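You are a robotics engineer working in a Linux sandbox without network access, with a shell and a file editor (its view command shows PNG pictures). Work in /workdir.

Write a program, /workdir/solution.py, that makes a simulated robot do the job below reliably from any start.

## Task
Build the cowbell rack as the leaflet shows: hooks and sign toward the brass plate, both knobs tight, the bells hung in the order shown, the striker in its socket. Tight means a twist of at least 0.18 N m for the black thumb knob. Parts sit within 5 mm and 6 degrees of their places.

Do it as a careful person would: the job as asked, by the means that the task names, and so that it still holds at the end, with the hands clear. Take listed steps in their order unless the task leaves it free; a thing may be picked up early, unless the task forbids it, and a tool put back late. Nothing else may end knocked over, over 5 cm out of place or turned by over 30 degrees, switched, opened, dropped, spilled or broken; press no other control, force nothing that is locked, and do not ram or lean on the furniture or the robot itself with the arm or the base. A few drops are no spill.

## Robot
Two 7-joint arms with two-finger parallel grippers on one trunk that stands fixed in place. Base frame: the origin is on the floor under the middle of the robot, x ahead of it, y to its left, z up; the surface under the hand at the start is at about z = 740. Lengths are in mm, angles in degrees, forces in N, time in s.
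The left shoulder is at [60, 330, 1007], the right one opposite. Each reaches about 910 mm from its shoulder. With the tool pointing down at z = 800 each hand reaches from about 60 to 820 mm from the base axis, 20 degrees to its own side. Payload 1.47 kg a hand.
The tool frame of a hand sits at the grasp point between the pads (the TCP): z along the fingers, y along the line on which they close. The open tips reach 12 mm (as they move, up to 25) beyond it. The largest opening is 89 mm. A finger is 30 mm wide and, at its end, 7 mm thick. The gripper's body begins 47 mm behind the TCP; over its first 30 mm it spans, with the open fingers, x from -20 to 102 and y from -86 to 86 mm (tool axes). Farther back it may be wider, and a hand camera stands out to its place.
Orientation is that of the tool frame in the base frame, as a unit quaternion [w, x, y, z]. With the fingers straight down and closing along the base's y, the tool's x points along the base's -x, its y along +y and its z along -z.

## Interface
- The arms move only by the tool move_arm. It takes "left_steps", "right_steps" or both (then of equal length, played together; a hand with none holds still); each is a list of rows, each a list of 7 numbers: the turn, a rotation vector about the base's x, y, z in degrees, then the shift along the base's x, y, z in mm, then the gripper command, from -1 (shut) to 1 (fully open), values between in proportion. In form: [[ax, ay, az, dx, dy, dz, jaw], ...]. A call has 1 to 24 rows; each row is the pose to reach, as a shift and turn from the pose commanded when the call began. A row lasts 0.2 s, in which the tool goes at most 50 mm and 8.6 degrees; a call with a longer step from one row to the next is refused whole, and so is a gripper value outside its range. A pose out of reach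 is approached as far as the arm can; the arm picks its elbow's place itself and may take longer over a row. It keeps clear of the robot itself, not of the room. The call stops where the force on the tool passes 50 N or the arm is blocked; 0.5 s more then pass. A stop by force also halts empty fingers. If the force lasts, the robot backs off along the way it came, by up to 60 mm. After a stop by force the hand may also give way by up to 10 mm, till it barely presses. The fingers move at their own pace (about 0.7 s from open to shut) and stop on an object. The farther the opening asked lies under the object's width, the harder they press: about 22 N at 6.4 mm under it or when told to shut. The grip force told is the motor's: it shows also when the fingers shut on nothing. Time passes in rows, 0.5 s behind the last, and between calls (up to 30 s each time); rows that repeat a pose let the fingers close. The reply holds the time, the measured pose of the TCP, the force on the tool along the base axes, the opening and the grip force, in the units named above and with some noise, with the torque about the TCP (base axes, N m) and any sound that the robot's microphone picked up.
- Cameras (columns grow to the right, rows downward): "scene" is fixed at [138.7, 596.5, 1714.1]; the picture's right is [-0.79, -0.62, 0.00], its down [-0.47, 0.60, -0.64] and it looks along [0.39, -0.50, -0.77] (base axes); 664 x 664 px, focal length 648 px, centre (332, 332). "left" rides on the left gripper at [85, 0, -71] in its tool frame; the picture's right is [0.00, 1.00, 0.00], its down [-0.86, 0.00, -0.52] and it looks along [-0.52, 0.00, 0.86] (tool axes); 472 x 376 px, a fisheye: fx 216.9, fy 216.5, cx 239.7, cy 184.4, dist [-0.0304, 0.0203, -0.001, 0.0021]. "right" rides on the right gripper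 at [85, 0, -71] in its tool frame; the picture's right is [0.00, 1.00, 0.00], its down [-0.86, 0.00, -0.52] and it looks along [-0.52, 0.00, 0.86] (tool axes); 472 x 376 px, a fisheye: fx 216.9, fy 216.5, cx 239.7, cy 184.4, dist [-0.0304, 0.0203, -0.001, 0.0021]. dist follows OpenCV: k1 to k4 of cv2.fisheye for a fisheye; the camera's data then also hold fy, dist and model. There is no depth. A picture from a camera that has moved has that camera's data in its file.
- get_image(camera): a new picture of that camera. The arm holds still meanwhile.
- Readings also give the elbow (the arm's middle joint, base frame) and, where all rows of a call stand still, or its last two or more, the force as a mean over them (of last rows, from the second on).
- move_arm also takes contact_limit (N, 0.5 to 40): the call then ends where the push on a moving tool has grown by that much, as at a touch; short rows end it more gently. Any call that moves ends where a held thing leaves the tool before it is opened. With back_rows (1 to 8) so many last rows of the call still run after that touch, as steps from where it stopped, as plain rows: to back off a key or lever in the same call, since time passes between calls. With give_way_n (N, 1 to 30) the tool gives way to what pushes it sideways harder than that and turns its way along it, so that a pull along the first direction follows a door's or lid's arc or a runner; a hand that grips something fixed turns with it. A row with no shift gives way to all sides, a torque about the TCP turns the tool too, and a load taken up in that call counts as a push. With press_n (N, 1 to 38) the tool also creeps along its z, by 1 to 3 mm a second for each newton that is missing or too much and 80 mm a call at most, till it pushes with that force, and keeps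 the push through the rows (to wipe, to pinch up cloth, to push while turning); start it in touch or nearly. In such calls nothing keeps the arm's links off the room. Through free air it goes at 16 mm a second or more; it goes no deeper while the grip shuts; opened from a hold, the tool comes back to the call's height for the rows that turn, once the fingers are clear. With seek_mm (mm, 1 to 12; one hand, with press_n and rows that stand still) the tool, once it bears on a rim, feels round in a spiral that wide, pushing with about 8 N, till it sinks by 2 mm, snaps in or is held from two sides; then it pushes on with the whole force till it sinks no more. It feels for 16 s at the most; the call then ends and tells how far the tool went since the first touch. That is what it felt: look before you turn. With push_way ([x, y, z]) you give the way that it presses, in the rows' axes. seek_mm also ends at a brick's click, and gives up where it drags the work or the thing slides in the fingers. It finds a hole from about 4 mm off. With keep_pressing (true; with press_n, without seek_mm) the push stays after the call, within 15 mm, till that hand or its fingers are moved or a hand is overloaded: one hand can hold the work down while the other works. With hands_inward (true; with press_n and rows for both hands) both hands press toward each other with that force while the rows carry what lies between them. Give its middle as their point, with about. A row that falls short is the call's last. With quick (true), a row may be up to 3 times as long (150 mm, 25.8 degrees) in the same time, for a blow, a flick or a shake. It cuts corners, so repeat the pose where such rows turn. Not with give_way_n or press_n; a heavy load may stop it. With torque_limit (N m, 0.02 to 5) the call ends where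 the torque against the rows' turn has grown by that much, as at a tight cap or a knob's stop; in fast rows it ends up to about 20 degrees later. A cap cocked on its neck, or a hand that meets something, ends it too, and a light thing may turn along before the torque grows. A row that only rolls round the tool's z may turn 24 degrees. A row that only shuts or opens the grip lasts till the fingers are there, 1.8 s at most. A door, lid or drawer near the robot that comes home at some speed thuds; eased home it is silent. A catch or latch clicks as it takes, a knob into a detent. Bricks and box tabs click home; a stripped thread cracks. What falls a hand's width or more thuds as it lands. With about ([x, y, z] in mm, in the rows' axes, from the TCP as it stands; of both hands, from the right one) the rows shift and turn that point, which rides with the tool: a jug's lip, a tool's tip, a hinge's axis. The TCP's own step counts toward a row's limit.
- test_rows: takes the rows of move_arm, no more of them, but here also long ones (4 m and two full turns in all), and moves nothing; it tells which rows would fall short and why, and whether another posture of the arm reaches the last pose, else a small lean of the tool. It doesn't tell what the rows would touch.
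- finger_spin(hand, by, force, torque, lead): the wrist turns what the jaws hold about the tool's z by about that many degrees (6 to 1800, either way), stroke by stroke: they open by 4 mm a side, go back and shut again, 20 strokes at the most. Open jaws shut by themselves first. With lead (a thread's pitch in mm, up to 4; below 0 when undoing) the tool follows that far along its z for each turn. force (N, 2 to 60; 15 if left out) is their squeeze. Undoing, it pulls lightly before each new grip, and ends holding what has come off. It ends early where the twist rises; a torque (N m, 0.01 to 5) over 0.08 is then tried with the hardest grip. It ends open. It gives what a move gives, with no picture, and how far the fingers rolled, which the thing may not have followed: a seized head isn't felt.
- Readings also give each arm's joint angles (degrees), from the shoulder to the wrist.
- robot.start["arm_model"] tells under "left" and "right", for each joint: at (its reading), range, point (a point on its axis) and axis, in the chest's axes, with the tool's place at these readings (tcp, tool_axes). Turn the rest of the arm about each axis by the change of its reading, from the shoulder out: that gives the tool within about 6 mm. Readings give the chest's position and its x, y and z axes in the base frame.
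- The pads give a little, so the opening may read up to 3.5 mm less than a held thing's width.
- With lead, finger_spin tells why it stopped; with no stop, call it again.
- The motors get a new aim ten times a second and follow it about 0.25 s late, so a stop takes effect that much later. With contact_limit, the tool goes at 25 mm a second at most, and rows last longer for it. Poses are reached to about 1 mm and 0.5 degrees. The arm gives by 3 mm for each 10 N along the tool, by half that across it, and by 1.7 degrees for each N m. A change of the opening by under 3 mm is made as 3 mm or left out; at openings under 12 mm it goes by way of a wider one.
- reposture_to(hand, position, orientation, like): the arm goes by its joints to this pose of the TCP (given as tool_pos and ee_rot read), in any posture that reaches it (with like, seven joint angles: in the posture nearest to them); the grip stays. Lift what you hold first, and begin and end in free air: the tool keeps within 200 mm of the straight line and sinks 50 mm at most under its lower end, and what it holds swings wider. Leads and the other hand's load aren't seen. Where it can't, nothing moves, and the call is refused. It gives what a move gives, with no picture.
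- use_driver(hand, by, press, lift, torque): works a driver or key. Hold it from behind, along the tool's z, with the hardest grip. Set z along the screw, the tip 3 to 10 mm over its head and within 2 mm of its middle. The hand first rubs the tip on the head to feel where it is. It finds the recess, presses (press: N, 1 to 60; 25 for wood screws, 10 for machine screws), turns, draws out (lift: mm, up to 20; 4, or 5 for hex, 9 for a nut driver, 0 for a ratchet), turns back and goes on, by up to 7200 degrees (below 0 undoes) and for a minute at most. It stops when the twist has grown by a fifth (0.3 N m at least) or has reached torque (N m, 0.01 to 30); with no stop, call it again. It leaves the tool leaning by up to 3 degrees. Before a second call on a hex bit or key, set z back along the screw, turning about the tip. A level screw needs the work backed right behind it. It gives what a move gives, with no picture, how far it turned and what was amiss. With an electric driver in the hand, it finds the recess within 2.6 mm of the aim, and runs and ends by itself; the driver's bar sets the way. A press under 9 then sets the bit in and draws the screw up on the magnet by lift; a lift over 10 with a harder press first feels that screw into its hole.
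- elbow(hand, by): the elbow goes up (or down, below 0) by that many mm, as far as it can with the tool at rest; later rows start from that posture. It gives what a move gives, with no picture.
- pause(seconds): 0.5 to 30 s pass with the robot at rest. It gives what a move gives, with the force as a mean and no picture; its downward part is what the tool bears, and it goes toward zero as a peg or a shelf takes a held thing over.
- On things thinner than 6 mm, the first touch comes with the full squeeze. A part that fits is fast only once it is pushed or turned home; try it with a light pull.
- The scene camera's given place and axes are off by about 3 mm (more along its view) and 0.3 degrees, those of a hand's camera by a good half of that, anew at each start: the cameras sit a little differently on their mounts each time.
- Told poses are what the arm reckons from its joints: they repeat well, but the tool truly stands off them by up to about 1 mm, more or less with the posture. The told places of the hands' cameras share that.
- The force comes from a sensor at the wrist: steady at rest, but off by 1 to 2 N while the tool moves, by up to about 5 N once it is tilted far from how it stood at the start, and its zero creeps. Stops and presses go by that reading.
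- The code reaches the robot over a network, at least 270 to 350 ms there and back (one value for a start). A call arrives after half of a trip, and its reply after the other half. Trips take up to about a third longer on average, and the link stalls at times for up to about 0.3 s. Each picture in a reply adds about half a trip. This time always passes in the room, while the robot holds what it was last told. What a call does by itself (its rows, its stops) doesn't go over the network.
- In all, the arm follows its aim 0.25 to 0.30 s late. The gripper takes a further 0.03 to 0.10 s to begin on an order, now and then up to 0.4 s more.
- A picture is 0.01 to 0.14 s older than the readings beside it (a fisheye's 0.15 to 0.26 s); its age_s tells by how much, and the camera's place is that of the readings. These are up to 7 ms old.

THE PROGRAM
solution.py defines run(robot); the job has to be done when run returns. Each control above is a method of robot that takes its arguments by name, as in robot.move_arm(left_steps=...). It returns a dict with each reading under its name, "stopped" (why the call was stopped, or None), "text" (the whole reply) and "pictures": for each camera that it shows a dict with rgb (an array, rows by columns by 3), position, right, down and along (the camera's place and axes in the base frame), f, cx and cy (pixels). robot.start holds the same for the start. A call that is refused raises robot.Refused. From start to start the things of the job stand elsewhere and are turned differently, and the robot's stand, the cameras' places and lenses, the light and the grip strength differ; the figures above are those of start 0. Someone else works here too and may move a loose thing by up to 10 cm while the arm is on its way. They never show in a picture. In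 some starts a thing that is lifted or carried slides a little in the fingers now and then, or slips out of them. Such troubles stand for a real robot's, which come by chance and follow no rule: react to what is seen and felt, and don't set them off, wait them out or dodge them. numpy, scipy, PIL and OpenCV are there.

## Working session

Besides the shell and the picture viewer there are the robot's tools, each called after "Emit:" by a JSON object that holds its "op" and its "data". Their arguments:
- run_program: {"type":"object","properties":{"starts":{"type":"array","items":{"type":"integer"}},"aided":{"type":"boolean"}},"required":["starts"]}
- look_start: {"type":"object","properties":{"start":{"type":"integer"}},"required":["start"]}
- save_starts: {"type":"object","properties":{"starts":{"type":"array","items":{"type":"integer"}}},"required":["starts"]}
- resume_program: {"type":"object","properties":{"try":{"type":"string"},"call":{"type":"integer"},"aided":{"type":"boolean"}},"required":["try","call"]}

Start 0 reads:
t: 0.0
left_tool_pos: [344.8, 611.4, 1070.5]
left_ee_rot: [0.0, 0.0, 1.0, 0.0]
left_wrist_force: [0.0, 0.0, 0.0]
left_torque: [0.0, 0.0, 0.0]
left_grip_width: 88.9
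left_grasp_force: 0.1
left_joint angles: [-53.9, -15.4, 7.9, 115.7, 2.1, 79.6, 133.4]
left_elbow: [50.0, 302.9, 1303.1]
right_tool_pos: [438.6, -147.5, 1046.9]
right_ee_rot: [-0.001, 0.0, 1.0, 0.0]
right_wrist_force: [0.0, 0.0, 0.0]
right_torque: [0.0, 0.0, 0.0]
right_grip_width: 88.9
right_grasp_force: 0.2
right_joint angles: [83.3, -18.8, -49.8, 115.4, -14.6, 77.5, -141.6]
right_elbow: [91.9, -396.9, 1295.2]
chest position: [-0.1, 0.2, 1006.8]
chest axes: [[1.0, -0.0002, 0.0], [0.0002, 1.0, 0.0], [0.0, 0.0, 1.0]]
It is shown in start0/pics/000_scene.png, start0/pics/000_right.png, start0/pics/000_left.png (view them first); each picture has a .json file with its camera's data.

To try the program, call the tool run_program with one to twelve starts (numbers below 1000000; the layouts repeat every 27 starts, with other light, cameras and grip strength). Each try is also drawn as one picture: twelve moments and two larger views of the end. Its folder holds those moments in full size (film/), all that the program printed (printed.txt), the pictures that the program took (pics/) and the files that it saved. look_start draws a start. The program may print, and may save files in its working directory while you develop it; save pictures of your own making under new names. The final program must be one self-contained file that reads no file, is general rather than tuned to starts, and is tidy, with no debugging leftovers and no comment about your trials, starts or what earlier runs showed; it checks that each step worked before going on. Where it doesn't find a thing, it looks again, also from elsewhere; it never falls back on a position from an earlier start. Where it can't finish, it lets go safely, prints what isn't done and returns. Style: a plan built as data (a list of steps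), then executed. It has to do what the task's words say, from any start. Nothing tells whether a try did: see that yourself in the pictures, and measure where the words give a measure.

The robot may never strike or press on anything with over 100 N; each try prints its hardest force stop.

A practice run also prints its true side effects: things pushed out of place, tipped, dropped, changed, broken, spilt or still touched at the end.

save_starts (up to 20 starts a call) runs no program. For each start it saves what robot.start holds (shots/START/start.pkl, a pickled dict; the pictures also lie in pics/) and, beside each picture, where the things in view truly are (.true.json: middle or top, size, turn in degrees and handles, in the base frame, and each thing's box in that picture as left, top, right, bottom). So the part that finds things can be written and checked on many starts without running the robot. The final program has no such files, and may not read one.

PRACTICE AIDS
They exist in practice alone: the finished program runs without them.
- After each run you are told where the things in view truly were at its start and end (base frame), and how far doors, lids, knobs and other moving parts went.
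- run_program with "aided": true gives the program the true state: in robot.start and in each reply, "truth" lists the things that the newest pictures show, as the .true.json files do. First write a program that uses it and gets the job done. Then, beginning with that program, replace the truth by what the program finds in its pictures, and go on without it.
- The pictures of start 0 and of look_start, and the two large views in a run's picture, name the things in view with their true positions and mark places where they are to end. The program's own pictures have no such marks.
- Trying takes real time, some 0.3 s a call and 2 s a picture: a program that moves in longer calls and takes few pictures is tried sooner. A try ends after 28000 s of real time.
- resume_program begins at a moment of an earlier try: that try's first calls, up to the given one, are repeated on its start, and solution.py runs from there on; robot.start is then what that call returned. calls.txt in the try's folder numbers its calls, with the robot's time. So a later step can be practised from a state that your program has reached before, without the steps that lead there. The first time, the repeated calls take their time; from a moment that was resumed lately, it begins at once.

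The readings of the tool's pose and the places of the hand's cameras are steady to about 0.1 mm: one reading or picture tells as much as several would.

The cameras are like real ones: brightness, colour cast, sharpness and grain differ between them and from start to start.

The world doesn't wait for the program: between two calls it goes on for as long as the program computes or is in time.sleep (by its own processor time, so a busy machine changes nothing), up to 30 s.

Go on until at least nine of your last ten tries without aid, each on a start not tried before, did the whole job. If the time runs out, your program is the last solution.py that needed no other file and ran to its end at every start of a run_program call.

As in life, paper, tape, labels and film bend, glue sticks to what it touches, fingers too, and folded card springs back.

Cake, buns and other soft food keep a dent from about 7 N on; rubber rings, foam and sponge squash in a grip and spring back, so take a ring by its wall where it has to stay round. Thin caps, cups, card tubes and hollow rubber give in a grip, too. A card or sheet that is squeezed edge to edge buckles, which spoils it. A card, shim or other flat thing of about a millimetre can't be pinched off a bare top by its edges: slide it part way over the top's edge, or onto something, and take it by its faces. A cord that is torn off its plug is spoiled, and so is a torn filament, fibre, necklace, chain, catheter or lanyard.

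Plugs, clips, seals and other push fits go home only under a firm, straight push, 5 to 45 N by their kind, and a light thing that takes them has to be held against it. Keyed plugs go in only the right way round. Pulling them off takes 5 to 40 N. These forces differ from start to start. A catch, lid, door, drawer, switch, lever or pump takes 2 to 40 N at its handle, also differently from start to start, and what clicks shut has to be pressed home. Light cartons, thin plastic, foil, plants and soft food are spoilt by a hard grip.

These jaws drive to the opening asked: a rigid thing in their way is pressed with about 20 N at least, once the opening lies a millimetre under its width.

```bash
cd /workdir; ls -laR . | head -50; nproc; free -g; python3 -c "import numpy, scipy, cv2, PIL; print(numpy.__version__, scipy.__version__, cv2.__version__)"; pip list 2>/dev/null
```

```text
.:
total 16
drwxr-xr-x  4 agent agent 4096 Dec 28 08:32 .
drwxr-xr-x 22 root  root  4096 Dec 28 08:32 ..
drwxr-xr-x  2 agent agent 4096 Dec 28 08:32 pics
drwxr-xr-x  3 agent agent 4096 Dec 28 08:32 start0

./pics:
total 8
drwxr-xr-x 2 agent agent 4096 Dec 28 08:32 .
drwxr-xr-x 4 agent agent 4096 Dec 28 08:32 ..

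./start0:
total 12
drwxr-xr-x 3 agent agent 4096 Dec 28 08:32 .
drwxr-xr-x 4 agent agent 4096 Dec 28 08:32 ..
drwxr-xr-x 2 agent agent 4096 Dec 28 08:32 pics

./start0/pics:
total 1224
drwxr-xr-x 2 agent agent   4096 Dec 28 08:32 .
drwxr-xr-x 3 agent agent   4096 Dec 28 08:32 ..
-rw-r--r-- 1 agent agent    269 Jan  1  1970 000_left.json
-rw-r--r-- 1 agent agent 282382 Jan  1  1970 000_left.png
-rw-r--r-- 1 agent agent    271 Jan  1  1970 000_right.json
-rw-r--r-- 1 agent agent 287122 Jan  1  1970 000_right.png
-rw-r--r-- 1 agent agent    196 Jan  1  1970 000_scene.json
-rw-r--r-- 1 agent agent 656058 Jan  1  1970 000_scene.png
2
               total        used        free      shared  buff/cache   available
Mem:               3           0           3           0           0           3
Swap:              0           0           0
2.3.5 1.16.1 4.12.0
```

View /workdir/start0/pics/000_scene.png

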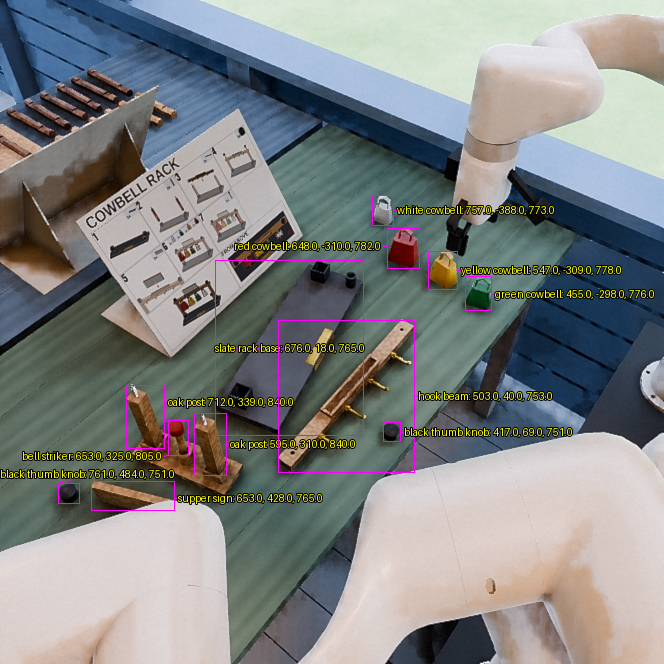

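View /workdir/start0/pics/000_right.png

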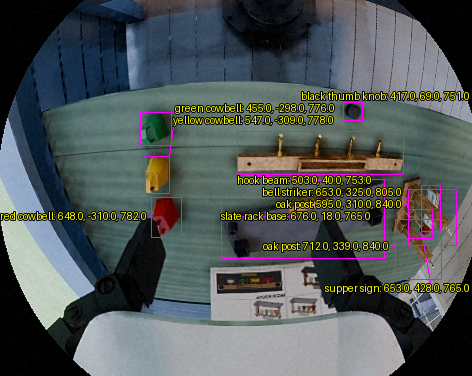

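View /workdir/start0/pics/000_left.png

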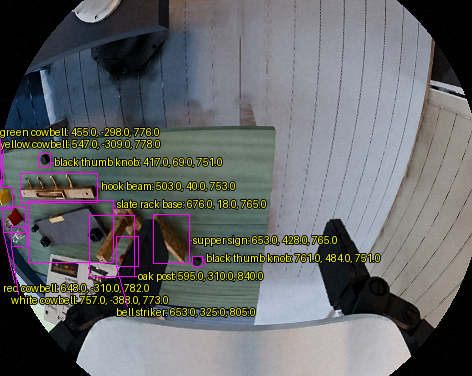

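Emit:
{"op": "save_starts", "data": {"starts": [0,1,2,3,4,5,6,7,8,9,10,11,12,13,14,15,16,17,18,19]}}

```text
shots/0: start.pkl, pics/000_scene.true.json, pics/000_right.true.json, pics/000_left.true.json
shots/1: start.pkl, pics/000_scene.true.json, pics/000_right.true.json, pics/000_left.true.json
shots/2: start.pkl, pics/000_scene.true.json, pics/000_right.true.json, pics/000_left.true.json
shots/3: start.pkl, pics/000_scene.true.json, pics/000_right.true.json, pics/000_left.true.json
shots/4: start.pkl, pics/000_scene.true.json, pics/000_right.true.json, pics/000_left.true.json
shots/5: start.pkl, pics/000_scene.true.json, pics/000_right.true.json, pics/000_left.true.json
shots/6: start.pkl, pics/000_scene.true.json, pics/000_right.true.json, pics/000_left.true.json
shots/7: start.pkl, pics/000_scene.true.json, pics/000_right.true.json, pics/000_left.true.json
shots/8: start.pkl, pics/000_scene.true.json, pics/000_right.true.json, pics/000_left.true.json
shots/9: start.pkl, pics/000_scene.true.json, pics/000_right.true.json, pics/000_left.true.json
shots/10: start.pkl, pics/000_scene.true.json, pics/000_right.true.json, pics/000_left.true.json
shots/11: start.pkl, pics/000_scene.true.json, pics/000_right.true.json, pics/000_left.true.json
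shots/12: start.pkl, pics/000_scene.true.json, pics/000_right.true.json, pics/000_left.true.json
shots/13: start.pkl, pics/000_scene.true.json, pics/000_right.true.json, pics/000_left.true.json
shots/14: start.pkl, pics/000_scene.true.json, pics/000_right.true.json, pics/000_left.true.json
shots/15: start.pkl, pics/000_scene.true.json, pics/000_right.true.json, pics/000_left.true.json
shots/16: start.pkl, pics/000_scene.true.json, pics/000_right.true.json, pics/000_left.true.json
shots/17: start.pkl, pics/000_scene.true.json, pics/000_right.true.json, pics/000_left.true.json
shots/18: start.pkl, pics/000_scene.true.json, pics/000_right.true.json, pics/000_left.true.json
shots/19: start.pkl, pics/000_scene.true.json, pics/000_right.true.json, pics/000_left.true.json
```

```bash
cd /workdir; cat start0/pics/*.json; ls -R shots | head -40
```

```text
{"position": [260.1, 610.5, 1140.9], "right": [-0.0001, 1.0, 0.0011], "down": [0.8559, -0.0005, 0.5173], "along": [0.5173, 0.001, -0.8559], "f": 216.9, "cx": 239.7, "cy": 184.4, "fy": 216.5, "dist": [-0.0304, 0.0203, -0.001, 0.0021], "model": "fisheye", "age_s": 0.196}{"position": [353.5, -148.6, 1117.6], "right": [-0.0001, 1.0, 0.0008], "down": [0.8569, -0.0003, 0.5155], "along": [0.5155, 0.0008, -0.8569], "f": 216.9, "cx": 239.7, "cy": 184.4, "fy": 216.5, "dist": [-0.0304, 0.0203, -0.001, 0.0021], "model": "fisheye", "age_s": 0.208}{"position": [138.7, 596.5, 1714.1], "right": [-0.7877, -0.6161, 0.0], "down": [-0.473, 0.6048, -0.6407], "along": [0.3947, -0.5047, -0.7678], "f": 647.5, "cx": 332.0, "cy": 332.0, "age_s": 0.073}shots:
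0
1
10
11
12
13
14
15
16
17
18
19
2
3
4
5
6
7
8
9

shots/0:
pics
start.pkl

shots/0/pics:
000_left.json
000_left.png
000_left.true.json
000_right.json
000_right.png
000_right.true.json
000_scene.json
000_scene.png
000_scene.true.json

shots/1:
pics
start.pkl
```

Emit:
{"op": "save_starts", "data": {"starts": [20,21,22,23,24,25,26,27,28,29,30,31,32,33,34,35,36,37,38,39]}}

```text
shots/20: start.pkl, pics/000_scene.true.json, pics/000_right.true.json, pics/000_left.true.json
shots/21: start.pkl, pics/000_scene.true.json, pics/000_right.true.json, pics/000_left.true.json
shots/22: start.pkl, pics/000_scene.true.json, pics/000_right.true.json, pics/000_left.true.json
shots/23: start.pkl, pics/000_scene.true.json, pics/000_right.true.json, pics/000_left.true.json
shots/24: start.pkl, pics/000_scene.true.json, pics/000_right.true.json, pics/000_left.true.json
shots/25: start.pkl, pics/000_scene.true.json, pics/000_right.true.json, pics/000_left.true.json
shots/26: start.pkl, pics/000_scene.true.json, pics/000_right.true.json, pics/000_left.true.json
shots/27: start.pkl, pics/000_scene.true.json, pics/000_right.true.json, pics/000_left.true.json
shots/28: start.pkl, pics/000_scene.true.json, pics/000_right.true.json, pics/000_left.true.json
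shots/29: start.pkl, pics/000_scene.true.json, pics/000_right.true.json, pics/000_left.true.json
shots/30: start.pkl, pics/000_scene.true.json, pics/000_right.true.json, pics/000_left.true.json
shots/31: start.pkl, pics/000_scene.true.json, pics/000_right.true.json, pics/000_left.true.json
shots/32: start.pkl, pics/000_scene.true.json, pics/000_right.true.json, pics/000_left.true.json
shots/33: start.pkl, pics/000_scene.true.json, pics/000_right.true.json, pics/000_left.true.json
shots/34: start.pkl, pics/000_scene.true.json, pics/000_right.true.json, pics/000_left.true.json
shots/35: start.pkl, pics/000_scene.true.json, pics/000_right.true.json, pics/000_left.true.json
shots/36: start.pkl, pics/000_scene.true.json, pics/000_right.true.json, pics/000_left.true.json
shots/37: start.pkl, pics/000_scene.true.json, pics/000_right.true.json, pics/000_left.true.json
shots/38: start.pkl, pics/000_scene.true.json, pics/000_right.true.json, pics/000_left.true.json
shots/39: start.pkl, pics/000_scene.true.json, pics/000_right.true.json, pics/000_left.true.json
```

```bash
cd /workdir; cat shots/0/pics/000_scene.true.json; python3 -c "
import pickle
d=pickle.load(open('shots/0/start.pkl','rb'))
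for k,v in d.items():
    if k=='pictures':
        for c,p in v.items(): print(c,{a:(b if a!='rgb' else b.shape) for a,b in p.items()})
    else: print(k,':',v)
"
```

```text
{"time_s": 0.0, "things": [{"name": "slate rack base", "centre": [676.0, 18.0, 765.0], "size": [390.0, 125.0, 50.0], "yaw": -76.0, "tilt": 0, "foot_top_z": [740.0, 790.0], "box": [215, 260, 363, 435]}, {"name": "oak post", "centre": [595.0, 310.0, 840.0], "size": [22.0, 22.0, 177.0], "yaw": -76.0, "tilt": 0, "foot_top_z": [752.0, 929.0], "box": [194, 413, 226, 475]}, {"name": "oak post", "centre": [712.0, 339.0, 840.0], "size": [22.0, 22.0, 177.0], "yaw": -76.0, "tilt": 0, "foot_top_z": [752.0, 929.0], "box": [126, 385, 164, 448]}, {"name": "hook beam", "centre": [503.0, 40.0, 753.0], "size": [380.0, 71.0, 27.0], "yaw": -89.0, "tilt": 0, "foot_top_z": [740.0, 767.0], "box": [278, 320, 414, 472]}, {"name": "supper sign", "centre": [653.0, 428.0, 765.0], "size": [140.0, 12.0, 50.0], "yaw": 24.0, "tilt": 0, "foot_top_z": [740.0, 790.0], "box": [91, 481, 174, 510]}, {"name": "red cowbell", "centre": [648.0, -310.0, 782.0], "size": [63.0, 43.0, 83.0], "yaw": 14.0, "tilt": 0, "foot_top_z": [740.0, 823.0], "box": [387, 228, 419, 268]}, {"name": "yellow cowbell", "centre": [547.0, -309.0, 778.0], "size": [56.0, 38.0, 77.0], "yaw": 171.0, "tilt": 0, "foot_top_z": [740.0, 817.0], "box": [428, 251, 457, 289]}, {"name": "green cowbell", "centre": [455.0, -298.0, 776.0], "size": [49.0, 34.0, 71.0], "yaw": -166.0, "tilt": 0, "foot_top_z": [740.0, 811.0], "box": [465, 276, 491, 310]}, {"name": "white cowbell", "centre": [757.0, -388.0, 773.0], "size": [44.0, 30.0, 66.0], "yaw": -171.0, "tilt": 0, "foot_top_z": [740.0, 806.0], "box": [372, 195, 393, 225]}, {"name": "bell striker", "centre": [653.0, 325.0, 805.0],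 "size": [24.0, 24.0, 106.0], "yaw": -76.0, "tilt": 0, "foot_top_z": [752.0, 858.0], "box": [168, 420, 188, 455]}, {"name": "black thumb knob", "centre": [417.0, 69.0, 751.0], "size": [28.0, 28.0, 22.0], "yaw": -105.0, "tilt": 0, "foot_top_z": [740.0, 762.0], "box": [383, 422, 400, 441]}, {"name": "black thumb knob", "centre": [761.0, 484.0, 751.0], "size": [28.0, 28.0, 22.0], "yaw": -4.0, "tilt": 0, "foot_top_z": [740.0, 762.0], "box": [58, 483, 79, 503]}]}stopped : None
text : t: 0.0
left_tool_pos: [344.8, 611.4, 1070.5]
left_ee_rot: [0.0, 0.0, 1.0, 0.0]
left_wrist_force: [0.0, 0.0, 0.0]
left_torque: [0.0, 0.0, 0.0]
left_grip_width: 88.9
left_grasp_force: 0.1
left_joint angles: [-53.9, -15.4, 7.9, 115.7, 2.1, 79.6, 133.4]
left_elbow: [50.0, 302.9, 1303.1]
right_tool_pos: [438.6, -147.5, 1046.9]
right_ee_rot: [-0.001, 0.0, 1.0, 0.0]
right_wrist_force: [0.0, 0.0, 0.0]
right_torque: [0.0, 0.0, 0.0]
right_grip_width: 88.9
right_grasp_force: 0.2
right_joint angles: [83.3, -18.8, -49.8, 115.4, -14.6, 77.5, -141.6]
right_elbow: [91.9, -396.9, 1295.2]
chest position: [-0.1, 0.2, 1006.8]
chest axes: [[1.0, -0.0002, 0.0], [0.0002, 1.0, 0.0], [0.0, 0.0, 1.0]]
t : 0.0
left_tool_pos : [344.8, 611.4, 1070.5]
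left_ee_rot : [0.0, 0.0, 1.0, 0.0]
left_wrist_force : [0.0, 0.0, 0.0]
left_torque : [0.0, 0.0, 0.0]
left_grip_width : 88.9
left_grasp_force : 0.1
left_joint angles : [-53.9, -15.4, 7.9, 115.7, 2.1, 79.6, 133.4]
left_elbow : [50.0, 302.9, 1303.1]
right_tool_pos : [438.6, -147.5, 1046.9]
right_ee_rot : [-0.001, 0.0, 1.0, 0.0]
right_wrist_force : [0.0, 0.0, 0.0]
right_torque : [0.0, 0.0, 0.0]
right_grip_width : 88.9
right_grasp_force : 0.2
right_joint angles : [83.3, -18.8, -49.8, 115.4, -14.6, 77.5, -141.6]
right_elbow : [91.9, -396.9, 1295.2]
chest position : [-0.1, 0.2, 1006.8]
chest axes : [[1.0, -0.0002, 0.0], [0.0002, 1.0, 0.0], [0.0, 0.0, 1.0]]
scene {'position': array([ 138.7,  596.5, 1714.1]), 'right': array([-0.7877, -0.6161,  0.    ]), 'down': array([-0.473 ,  0.6048, -0.6407]), 'along': array([ 0.3947, -0.5047, -0.7678]), 'f': 647.5, 'cx': 332.0, 'cy': 332.0, 'age_s': 0.073, 'rgb': (664, 664, 3)}
right {'position': array([ 353.5, -148.6, 1117.6]), 'right': array([-1.e-04,  1.e+00,  8.e-04]), 'down': array([ 8.569e-01, -3.000e-04,  5.155e-01]), 'along': array([ 5.155e-01,  8.000e-04, -8.569e-01]), 'f': 216.9, 'cx': 239.7, 'cy': 184.4, 'fy': 216.5, 'dist': array([-0.0304,  0.0203, -0.001 ,  0.0021]), 'model': 'fisheye', 'age_s': 0.208, 'rgb': (376, 472, 3)}
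left {'position': array([ 260.1,  610.5, 1140.9]), 'right': array([-1.0e-04,  1.0e+00,  1.1e-03]), 'down': array([ 8.559e-01, -5.000e-04,  5.173e-01]), 'along': array([ 0.5173,  0.001 , -0.8559]), 'f': 216.9, 'cx': 239.7, 'cy': 184.4, 'fy': 216.5, 'dist': array([-0.0304,  0.0203, -0.001 ,  0.0021]), 'model': 'fisheye', 'age_s': 0.196, 'rgb': (376, 472, 3)}
arm_model : {'left': {'at': [-53.85, -15.42, 7.91, 115.72, 2.13, 79.57, 133.38], 'range': [[-175.0, 175.0], [-116.0, 118.0], [-175.0, 175.0], [-3.0, 181.0], [-175.0, 175.0], [-95.0, 178.0], [-175.0, 175.0]], 'point': [[60.0, 330.0, 0.0], [60.0, 330.0, 0.0], [14.0, 267.1, 282.5], [49.4, 303.3, 296.3], [292.6, 556.3, 310.4], [292.6, 556.3, 310.4], [344.8, 611.5, 213.4]], 'axis': [[0.0, 0.0, -1.0], [-0.8075, 0.5899, 0.0], [0.1569, 0.2147, -0.964], [-0.7215, 0.6914, 0.0366], [-0.6757, -0.7146, 0.181], [-0.7266, 0.687, 0.0001], [0.0001, -0.0001, 1.0]], 'slides': [False, False, False, False, False, False, False], 'tcp': [344.8, 611.5, 63.6], 'tool_axes': [[-1.0, 0.0003, 0.0001], [0.0003, 1.0, 0.0001], [-0.0001, 0.0001, -1.0]]}, 'right': {'at': [83.35, -18.84, -49.79, 115.4, -14.56, 77.52, -141.64], 'range': [[-175.0, 175.0], [-116.0, 118.0], [-175.0, 175.0], [-3.0, 181.0], [-175.0, 175.0], [-95.0, 178.0], [-175.0, 175.0]], 'point': [[60.0, -330.0, 0.0], [60.0, -330.0, 0.0], [49.0, -424.0, 277.3], [92.6, -396.8, 288.2], [379.6, -194.5, 286.9], [379.6, -194.5, 286.9], [439.0, -147.3, 189.7]], 'axis': [[0.0, 0.0, 1.0], [-0.9933, 0.1158, 0.0], [-0.0374, -0.3208, 0.9464], [-0.5575, 0.7927, 0.2466], [0.7652, 0.6059, -0.2177], [-0.6206, 0.7842, 0.0013], [-0.0021, 0.0, -1.0]], 'slides': [False, False, False, False, False, False, False], 'tcp': [438.7, -147.3, 39.9], 'tool_axes': [[-1.0, 0.0, 0.0021], [0.0, 1.0, 0.0], [-0.0021, 0.0,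 -1.0]]}}
```

View /workdir/shots/0/pics/000_scene.png

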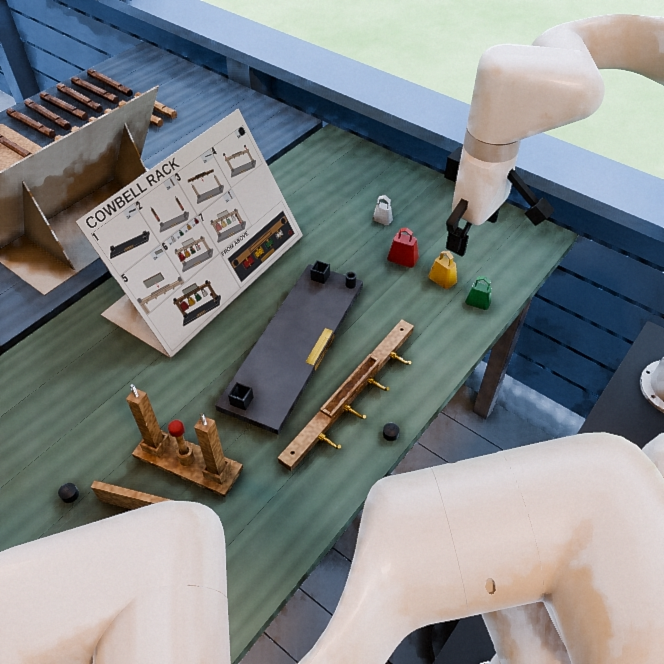

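```bash
cd /workdir; mkdir -p dev v; cat > dev/mont.py <<'E'
import sys
from PIL import Image, ImageDraw
def mont(files, out, cols, scale=1.0, labels=None):
    ims=[Image.open(f).convert('RGB') if isinstance(f,str) else Image.fromarray(f) for f in files]
    ims=[i.resize((int(i.width*scale),int(i.height*scale)),Image.LANCZOS) for i in ims]
    w=max(i.width for i in ims);h=max(i.height for i in ims)
    rows=(len(ims)+cols-1)//cols
    M=Image.new('RGB',(w*cols,h*rows))
    d=ImageDraw.Draw(M)
    for k,i in enumerate(ims):
        M.paste(i,((k%cols)*w,(k//cols)*h))
        l=labels[k] if labels else (files[k][-30:] if isinstance(files[k],str) else str(k))
        d.text(((k%cols)*w+3,(k//cols)*h+3),l,fill=(255,255,0))
    M.save(out)
if __name__=='__main__':
    mont(sys.argv[4:],sys.argv[1],int(sys.argv[2]),float(sys.argv[3]))
E
python3 dev/mont.py v/a.png 3 1 shots/{1,2,3,4,5,6}/pics/000_scene.png
python3 dev/mont.py v/b.png 3 1 shots/{7,8,9,10,11,12}/pics/000_scene.png
python3 - <<'E'
import json,pickle
for s in range(28):
    T={}
    for c in ['scene','left','right']:
        for t in json.load(open(f'shots/{s}/pics/000_{c}.true.json'))['things']:
            T[(t['name'],tuple(t['centre']))]=t
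    d=pickle.load(open(f'shots/{s}/start.pkl','rb'))
    print(s,d['left_tool_pos'],d['right_tool_pos'],d['pictures']['scene']['position'],d['pictures']['scene']['f'])
    print('   '+'; '.join(f"{t['name'].replace('cowbell','').replace('black thumb ','').replace('slate rack ','')} {[int(x) for x in t['centre']]} {int(t['yaw'])}" for t in T.values()))
E
```

```text
0 [344.8, 611.4, 1070.5] [438.6, -147.5, 1046.9] [ 138.7  596.5 1714.1] 647.5
   base [676, 18, 765] -76; oak post [595, 310, 840] -76; oak post [712, 339, 840] -76; hook beam [503, 40, 753] -89; supper sign [653, 428, 765] 24; red  [648, -310, 782] 14; yellow  [547, -309, 778] 171; green  [455, -298, 776] -166; white  [757, -388, 773] -171; bell striker [653, 325, 805] -76; knob [417, 69, 751] -105; knob [761, 484, 751] -4
1 [422.2, 189.8, 1061.8] [426.7, -178.6, 1020.6] [ 527.   600.  1689.1] 634.8
   base [818, 14, 765] -82; oak post [568, 323, 840] -75; oak post [684, 354, 840] -75; hook beam [582, 63, 753] 95; supper sign [661, 473, 765] 30; red  [572, -300, 782] 0; yellow  [592, -216, 778] -16; green  [679, -391, 776] 89; white  [628, -456, 773] -156; bell striker [626, 338, 805] -75; knob [678, 68, 751] -25; knob [497, 290, 751] 64; wooden parts holder [626, 338, 760] 15
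2 [384.2, 565.2, 1080.2] [489.6, -256.4, 990.8] [ 266.1  120.7 1900.1] 723.1
   base [658, -39, 765] -81; oak post [549, 220, 840] -72; oak post [663, 257, 840] -72; hook beam [481, -172, 753] 97; supper sign [689, 317, 765] 1; red  [557, -441, 782] 85; yellow  [611, -350, 778] 55; green  [833, -283, 776] -162; white  [488, -425, 773] -111; bell striker [606, 238, 805] -72; knob [444, 103, 751] -145; knob [525, 109, 751] 60
3 [444.4, 126.7, 1012.0] [562.5, -223.6, 987.3] [  -25.4 -1008.5  2247. ] 912.2
   base [671, -38, 765] 102; oak post [663, 237, 840] -96; oak post [782, 223, 840] -96; hook beam [474, -10, 753] -82; supper sign [540, 249, 765] -12; red  [504, -405, 782] 44; yellow  [664, -383, 778] -136; green  [632, -528, 776] 100; white  [540, -537, 773] -103; bell striker [722, 230, 805] -96; knob [480, 362, 751] -108; knob [414, 217, 751] -61; wooden parts holder [722, 230, 760] -6; bell rack leaflet [924, -141, 873] -85
4 [442.7, 134.7, 983.9] [404.9, -224.2, 1092.7] [ 199.3  941.9 1660. ] 912.2
   base [729, -169, 765] -96; oak post [535, 271, 840] -99; oak post [653, 252, 840] -99; hook beam [488, -71, 753] -89; supper sign [667, 367, 765] -1; red  [591, -265, 782] -135; yellow  [447, -355, 778] 75; green  [534, -348, 776] 158; white  [675, -428, 773] -29; bell striker [594, 262, 805] -99; knob [623, 177, 751] 138; knob [561, 3, 751] -169; wooden parts holder [594, 262, 760] -9
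5 [434.5, 159.8, 1018.9] [464.5, -248.4, 984.6] [ 186.9 -707.  1415. ] 770.0
   base [684, -34, 765] -106; oak post [457, 329, 840] -77; oak post [574, 356, 840] -77; hook beam [508, 10, 753] -90; supper sign [703, 393, 765] -39; red  [439, -271, 782] 167; yellow  [708, -360, 778] 23; green  [570, -316, 776] -42; white  [508, -431, 773] 149; bell striker [515, 343, 805] -77; knob [423, 112, 751] -63; knob [567, 236, 751] -156; wooden parts holder [515, 343, 760] 13
6 [506.1, 389.4, 1066.2] [459.0, -59.3, 988.3] [  99.9  817.9 1385. ] 651.9
   base [587, 128, 765] -88; oak post [489, 383, 840] -86; oak post [609, 392, 840] -86; hook beam [398, 55, 753] -87; supper sign [585, 496, 765] -40; red  [533, -205, 782] -32; yellow  [392, -189, 778] -137; green  [434, -343, 776] -50; white  [681, -175, 773] 97; bell striker [549, 388, 805] -86; knob [708, 124, 751] 129; knob [413, 419, 751] 22; wooden parts holder [549, 388, 760] 4; bell rack leaflet [862, 10, 873] -86
7 [533.7, 94.1, 995.8] [464.3, -374.2, 1043.5] [ 108.2 -848.7 1841.2] 912.2
   base [649, -126, 765] -89; oak post [605, 218, 840] -105; oak post [721, 188, 840] -105; hook beam [493, -15, 753] -97; supper sign [637, 401, 765] 19; red  [613, -383, 782] -65; yellow  [578, -492, 778] -144; green  [537, -269, 776] 120; white  [828, -165, 773] 176; bell striker [663, 203, 805] -105; knob [653, 333, 751] -105; knob [511, 219, 751] -64; wooden parts holder [663, 203, 760] -15; bell rack leaflet [914, 84, 873] -93
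8 [458.6, 62.4, 989.0] [500.5, -358.8, 984.6] [ 237.2 -877.9 1384. ] 618.7
   base [707, -161, 765] -83; oak post [397, 192, 840] -58; oak post [499, 256, 840] -58; hook beam [432, -121, 753] -90; supper sign [614, 366, 765] -15; red  [716, -477, 782] 113; yellow  [538, -495, 778] -85; green  [450, -407, 776] -97; white  [359, -252, 773] -74; bell striker [448, 224, 805] -58; knob [361, -164, 751] 140; knob [509, -16, 751] 94; wooden parts holder [448, 224, 760] 32
9 [424.0, 186.0, 1020.8] [378.9, -97.2, 1086.8] [ 149.   723.2 1983.1] 850.8
   base [717, 77, 765] -70; oak post [509, 376, 840] -101; oak post [627, 354, 840] -101; hook beam [515, 57, 753] -93; supper sign [591, 521, 765] -41; red  [575, -258, 782] 41; yellow  [675, -350, 778] -8; green  [785, -290, 776] -29; white  [626, -188, 773] -176; bell striker [568, 365, 805] -101; knob [428, 157, 751] 123; knob [438, 324, 751] -39; wooden parts holder [568, 365, 760] -11
10 [454.6, 86.6, 1009.3] [400.8, -231.1, 1074.5] [ 259.1  368.8 1670.9] 659.6
   base [774, -77, 765] -92; oak post [445, 253, 840] -120; oak post [548, 192, 840] -120; hook beam [457, -74, 753] -95; supper sign [730, 292, 765] -4; red  [432, -505, 782] 85; yellow  [598, -362, 778] -39; green  [752, -402, 776] -180; white  [446, -310, 773] -48; bell striker [496, 223, 805] -120; knob [585, 102, 751] 67; knob [671, 104, 751] 91; wooden parts holder [496, 223, 760] -30
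11 [371.1, 125.8, 1072.6] [408.1, -217.4, 1060.6] [ 362.   651.  1923.2] 903.3
   base [678, -92, 765] 74; oak post [559, 180, 840] -82; oak post [678, 197, 840] -82; hook beam [486, -150, 753] -89; supper sign [536, 297, 765] 6; red  [459, -470, 782] -159; yellow  [589, -372, 778] 126; green  [688, -358, 776] 109; white  [680, -569, 773] -74; bell striker [618, 188, 805] -82; knob [445, 121, 751] 5; knob [400, -41, 751] 38; wooden parts holder [618, 188, 760] 8
12 [312.5, 640.9, 1091.6] [449.8, -108.9, 1049.0] [ 243.9 -881.2 1772.3] 912.2
   base [661, 8, 765] -107; oak post [586, 356, 840] -86; oak post [706, 365, 840] -86; hook beam [493, 30, 753] -90; supper sign [715, 468, 765] 14; red  [593, -286, 782] -19; yellow  [414, 2, 778] -70; green  [485, -218, 776] -125; white  [508, -323, 773] -45; bell striker [646, 361, 805] -86; knob [471, 359, 751] 179; knob [637, 287, 751] 92
13 [429.1, 317.9, 1030.6] [455.0, -84.6, 1011.0] [ -95.8 1377.1 1880.3] 912.2
   base [643, 54, 765] -93; oak post [540, 409, 840] -111; oak post [652, 366, 840] -111; hook beam [434, 99, 753] -90; supper sign [551, 481, 765] 6; red  [607, -203, 782] 151; yellow  [490, -154, 778] 163; green  [623, -293, 776] 77; white  [484, -372, 773] -27; bell striker [596, 388, 805] -111; knob [433, 387, 751] -148; knob [571, 551, 751] 123; wooden parts holder [596, 388, 760] -21
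14 [440.6, 140.8, 1030.1] [398.7, -235.4, 1057.2] [ 177.8  768.2 1477. ] 761.6
   base [602, 8, 765] -92; oak post [609, 292, 840] -87; oak post [729, 299, 840] -87; hook beam [461, -58, 753] -86; supper sign [594, 421, 765] 17; red  [588, -312, 782] -38; yellow  [438, -372, 778] -160; green  [366, -186, 776] -123; white  [729, -120, 773] 25; bell striker [669, 295, 805] -87; knob [730, 24, 751] -5; knob [378, 29, 751] -117; wooden parts holder [669, 295, 760] 3
15 [434.5, 159.4, 1029.8] [438.9, -147.3, 989.6] [ 388.5 -804.6 1468.3] 638.2
   base [684, 12, 765] -82; oak post [568, 319, 840] -85; oak post [688, 329, 840] -85; hook beam [543, 30, 753] -90; supper sign [574, 428, 765] -31; red  [472, -222, 782] 118; yellow  [492, -417, 778] -107; green  [807, -259, 776] 146; white  [673, -465, 773] -166; bell striker [628, 324, 805] -85; knob [765, 287, 751] -157; knob [467, 194, 751] -152; wooden parts holder [628, 324, 760] 5
16 [472.9, 248.1, 1012.5] [443.6, -130.2, 1016.0] [-346.2  925.5 2062.4] 912.2
   base [617, 76, 765] -91; oak post [543, 384, 840] -115; oak post [651, 333, 840] -115; hook beam [492, 61, 753] -89; supper sign [635, 528, 765] -8; red  [742, 139, 782] 14; yellow  [628, -248, 778] 100; green  [433, -321, 776] -112; white  [533, -327, 773] -169; bell striker [597, 358, 805] -115; knob [785, 257, 751] 110; knob [645, 468, 751] -114; wooden parts holder [597, 358, 760] -25
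17 [515.6, 26.8, 1022.7] [458.5, -474.1, 1016.2] [ 140.4  719.6 2292.1] 912.2
   base [707, -245, 765] -100; oak post [547, 36, 840] -91; oak post [667, 33, 840] -91; hook beam [443, -122, 753] -95; supper sign [526, 250, 765] 18; red  [607, -599, 782] -12; yellow  [550, -401, 778] -96; green  [448, -543, 776] -124; white  [559, -200, 773] 83; bell striker [607, 35, 805] -91; knob [679, 115, 751] 138; knob [786, 110, 751] 155; wooden parts holder [607, 35, 760] -1
18 [434.2, 159.7, 1019.7] [447.7, -116.4, 1059.2] [  87.2  694.6 1503.9] 693.6
   base [653, 16, 765] 107; oak post [505, 303, 840] -89; oak post [625, 306, 840] -89; hook beam [397, 42, 753] -89; supper sign [552, 399, 765] -10; red  [448, -430, 782] 95; yellow  [420, -256, 778] 37; green  [625, -278, 776] 160; white  [673, -408, 773] 95; bell striker [565, 304, 805] -89; knob [384, 484, 751] 83; knob [685, 401, 751] 62; wooden parts holder [565, 304, 760] 1
19 [402.1, 538.3, 1049.3] [379.4, -264.7, 1063.7] [ 459.5 -872.6 1442. ] 753.9
   base [713, -138, 765] -88; oak post [635, 142, 840] -88; oak post [755, 146, 840] -88; hook beam [593, -120, 753] -90; supper sign [625, 296, 765] 13; red  [865, -142, 782] -132; yellow  [607, -430, 778] 174; green  [526, -392, 776] 165; white  [717, -483, 773] 149; bell striker [695, 144, 805] -88; knob [547, 230, 751] 114; knob [816, 7, 751] -77
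20 [335.1, 620.6, 1027.7] [425.4, -182.4, 1053.6] [ 195.6  753.8 1664.4] 714.9
   base [650, 60, 765] 95; oak post [525, 330, 840] -96; oak post [644, 317, 840] -96; hook beam [478, 60, 753] -93; supper sign [625, 434, 765] -29; red  [566, -241, 782] -7; yellow  [492, -325, 778] -140; green  [606, -336, 776] 35; white  [455, -208, 773] -87; bell striker [584, 324, 805] -96; knob [764, 224, 751] 140; knob [866, 320, 751] -27
21 [510.2, 583.2, 993.3] [361.6, -288.8, 1092.6] [ 406.8 -882.5 1498.9] 671.6
   base [699, -150, 765] 69; oak post [613, 169, 840] -87; oak post [733, 176, 840] -87; hook beam [476, -99, 753] 101; supper sign [604, 352, 765] 27; red  [458, -404, 782] -143; yellow  [463, -494, 778] 43; green  [564, -399, 776] 21; white  [727, -449, 773] -34; bell striker [673, 173, 805] -87; knob [796, 297, 751] -117; knob [755, 93, 751] 92
22 [344.2, 613.0, 1091.3] [371.5, -125.0, 1085.0] [ 435.  -726.9 1492.3] 708.4
   base [684, 71, 765] -91; oak post [716, 349, 840] -99; oak post [835, 331, 840] -99; hook beam [527, -22, 753] -81; supper sign [635, 418, 765] 8; red  [515, -304, 782] 30; yellow  [641, -347, 778] -101; green  [740, -268, 776] -100; white  [656, -208, 773] 41; bell striker [776, 340, 805] -99; knob [492, 475, 751] -116; knob [532, 258, 751] 177
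23 [411.7, 211.7, 1082.5] [452.1, -99.7, 1024.5] [ 504.2 -658.4 1451.7] 665.4
   base [625, 87, 765] -87; oak post [660, 399, 840] -113; oak post [770, 352, 840] -113; hook beam [498, 83, 753] -91; supper sign [608, 481, 765] 12; red  [748, -39, 782] 101; yellow  [662, -306, 778] -37; green  [478, -283, 776] -155; white  [401, 14, 773] -176; bell striker [715, 375, 805] -113; knob [417, 185, 751] 139; knob [623, 576, 751] -51
24 [333.3, 621.9, 1078.1] [439.0, -145.8, 1008.8] [ 325.6  789.  1671.1] 740.1
   base [691, 43, 765] -94; oak post [557, 330, 840] -84; oak post [676, 342, 840] -84; hook beam [536, 29, 753] -91; supper sign [759, 426, 765] -3; red  [663, -272, 782] -30; yellow  [542, -237, 778] 170; green  [795, -285, 776] 79; white  [654, -357, 773] 135; bell striker [617, 336, 805] -84; knob [477, 326, 751] -22; knob [465, 100, 751] 108
25 [443.9, 130.7, 1049.5] [414.0, -206.4, 1078.3] [ 506.3  755.2 1408. ] 670.3
   base [681, -1, 765] -97; oak post [642, 256, 840] -72; oak post [756, 293, 840] -72; hook beam [528, 29, 753] -87; supper sign [720, 368, 765] -2; red  [597, -304, 782] 85; yellow  [521, -428, 778] -150; green  [835, -25, 776] 96; white  [749, -462, 773] 159; bell striker [699, 275, 805] -72; knob [495, 268, 751] -8; knob [500, 314, 751] 89; wooden parts holder [699, 275, 760] 18
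26 [415.5, 203.7, 1051.4] [427.7, -176.1, 999.6] [ 227.3 1156.9 1570.4] 912.2
   base [681, 4, 765] 90; oak post [532, 289, 840] -70; oak post [645, 331, 840] -70; hook beam [541, 38, 753] -87; supper sign [679, 397, 765] -1; red  [731, -282, 782] 100; yellow  [599, -263, 778] -126; green  [487, -351, 776] -11; white  [484, -224, 773] -82; bell striker [588, 310, 805] -70; knob [719, 537, 751] -172; knob [579, 494, 751] -121; wooden parts holder [588, 310, 760] 20
27 [431.7, 166.8, 1010.6] [444.2, -130.3, 1039.5] [ 324.2 -823.  1884. ] 912.2
   base [676, 19, 765] -76; oak post [595, 310, 840] -76; oak post [711, 339, 840] -76; hook beam [503, 41, 753] -89; supper sign [653, 428, 765] 24; red  [648, -309, 782] 14; yellow  [547, -309, 778] 171; green  [455, -298, 776] -166; white  [757, -387, 773] -171; bell striker [653, 325, 805] -76; knob [417, 69, 751] -105; wooden parts holder [653, 325, 760] 14
```

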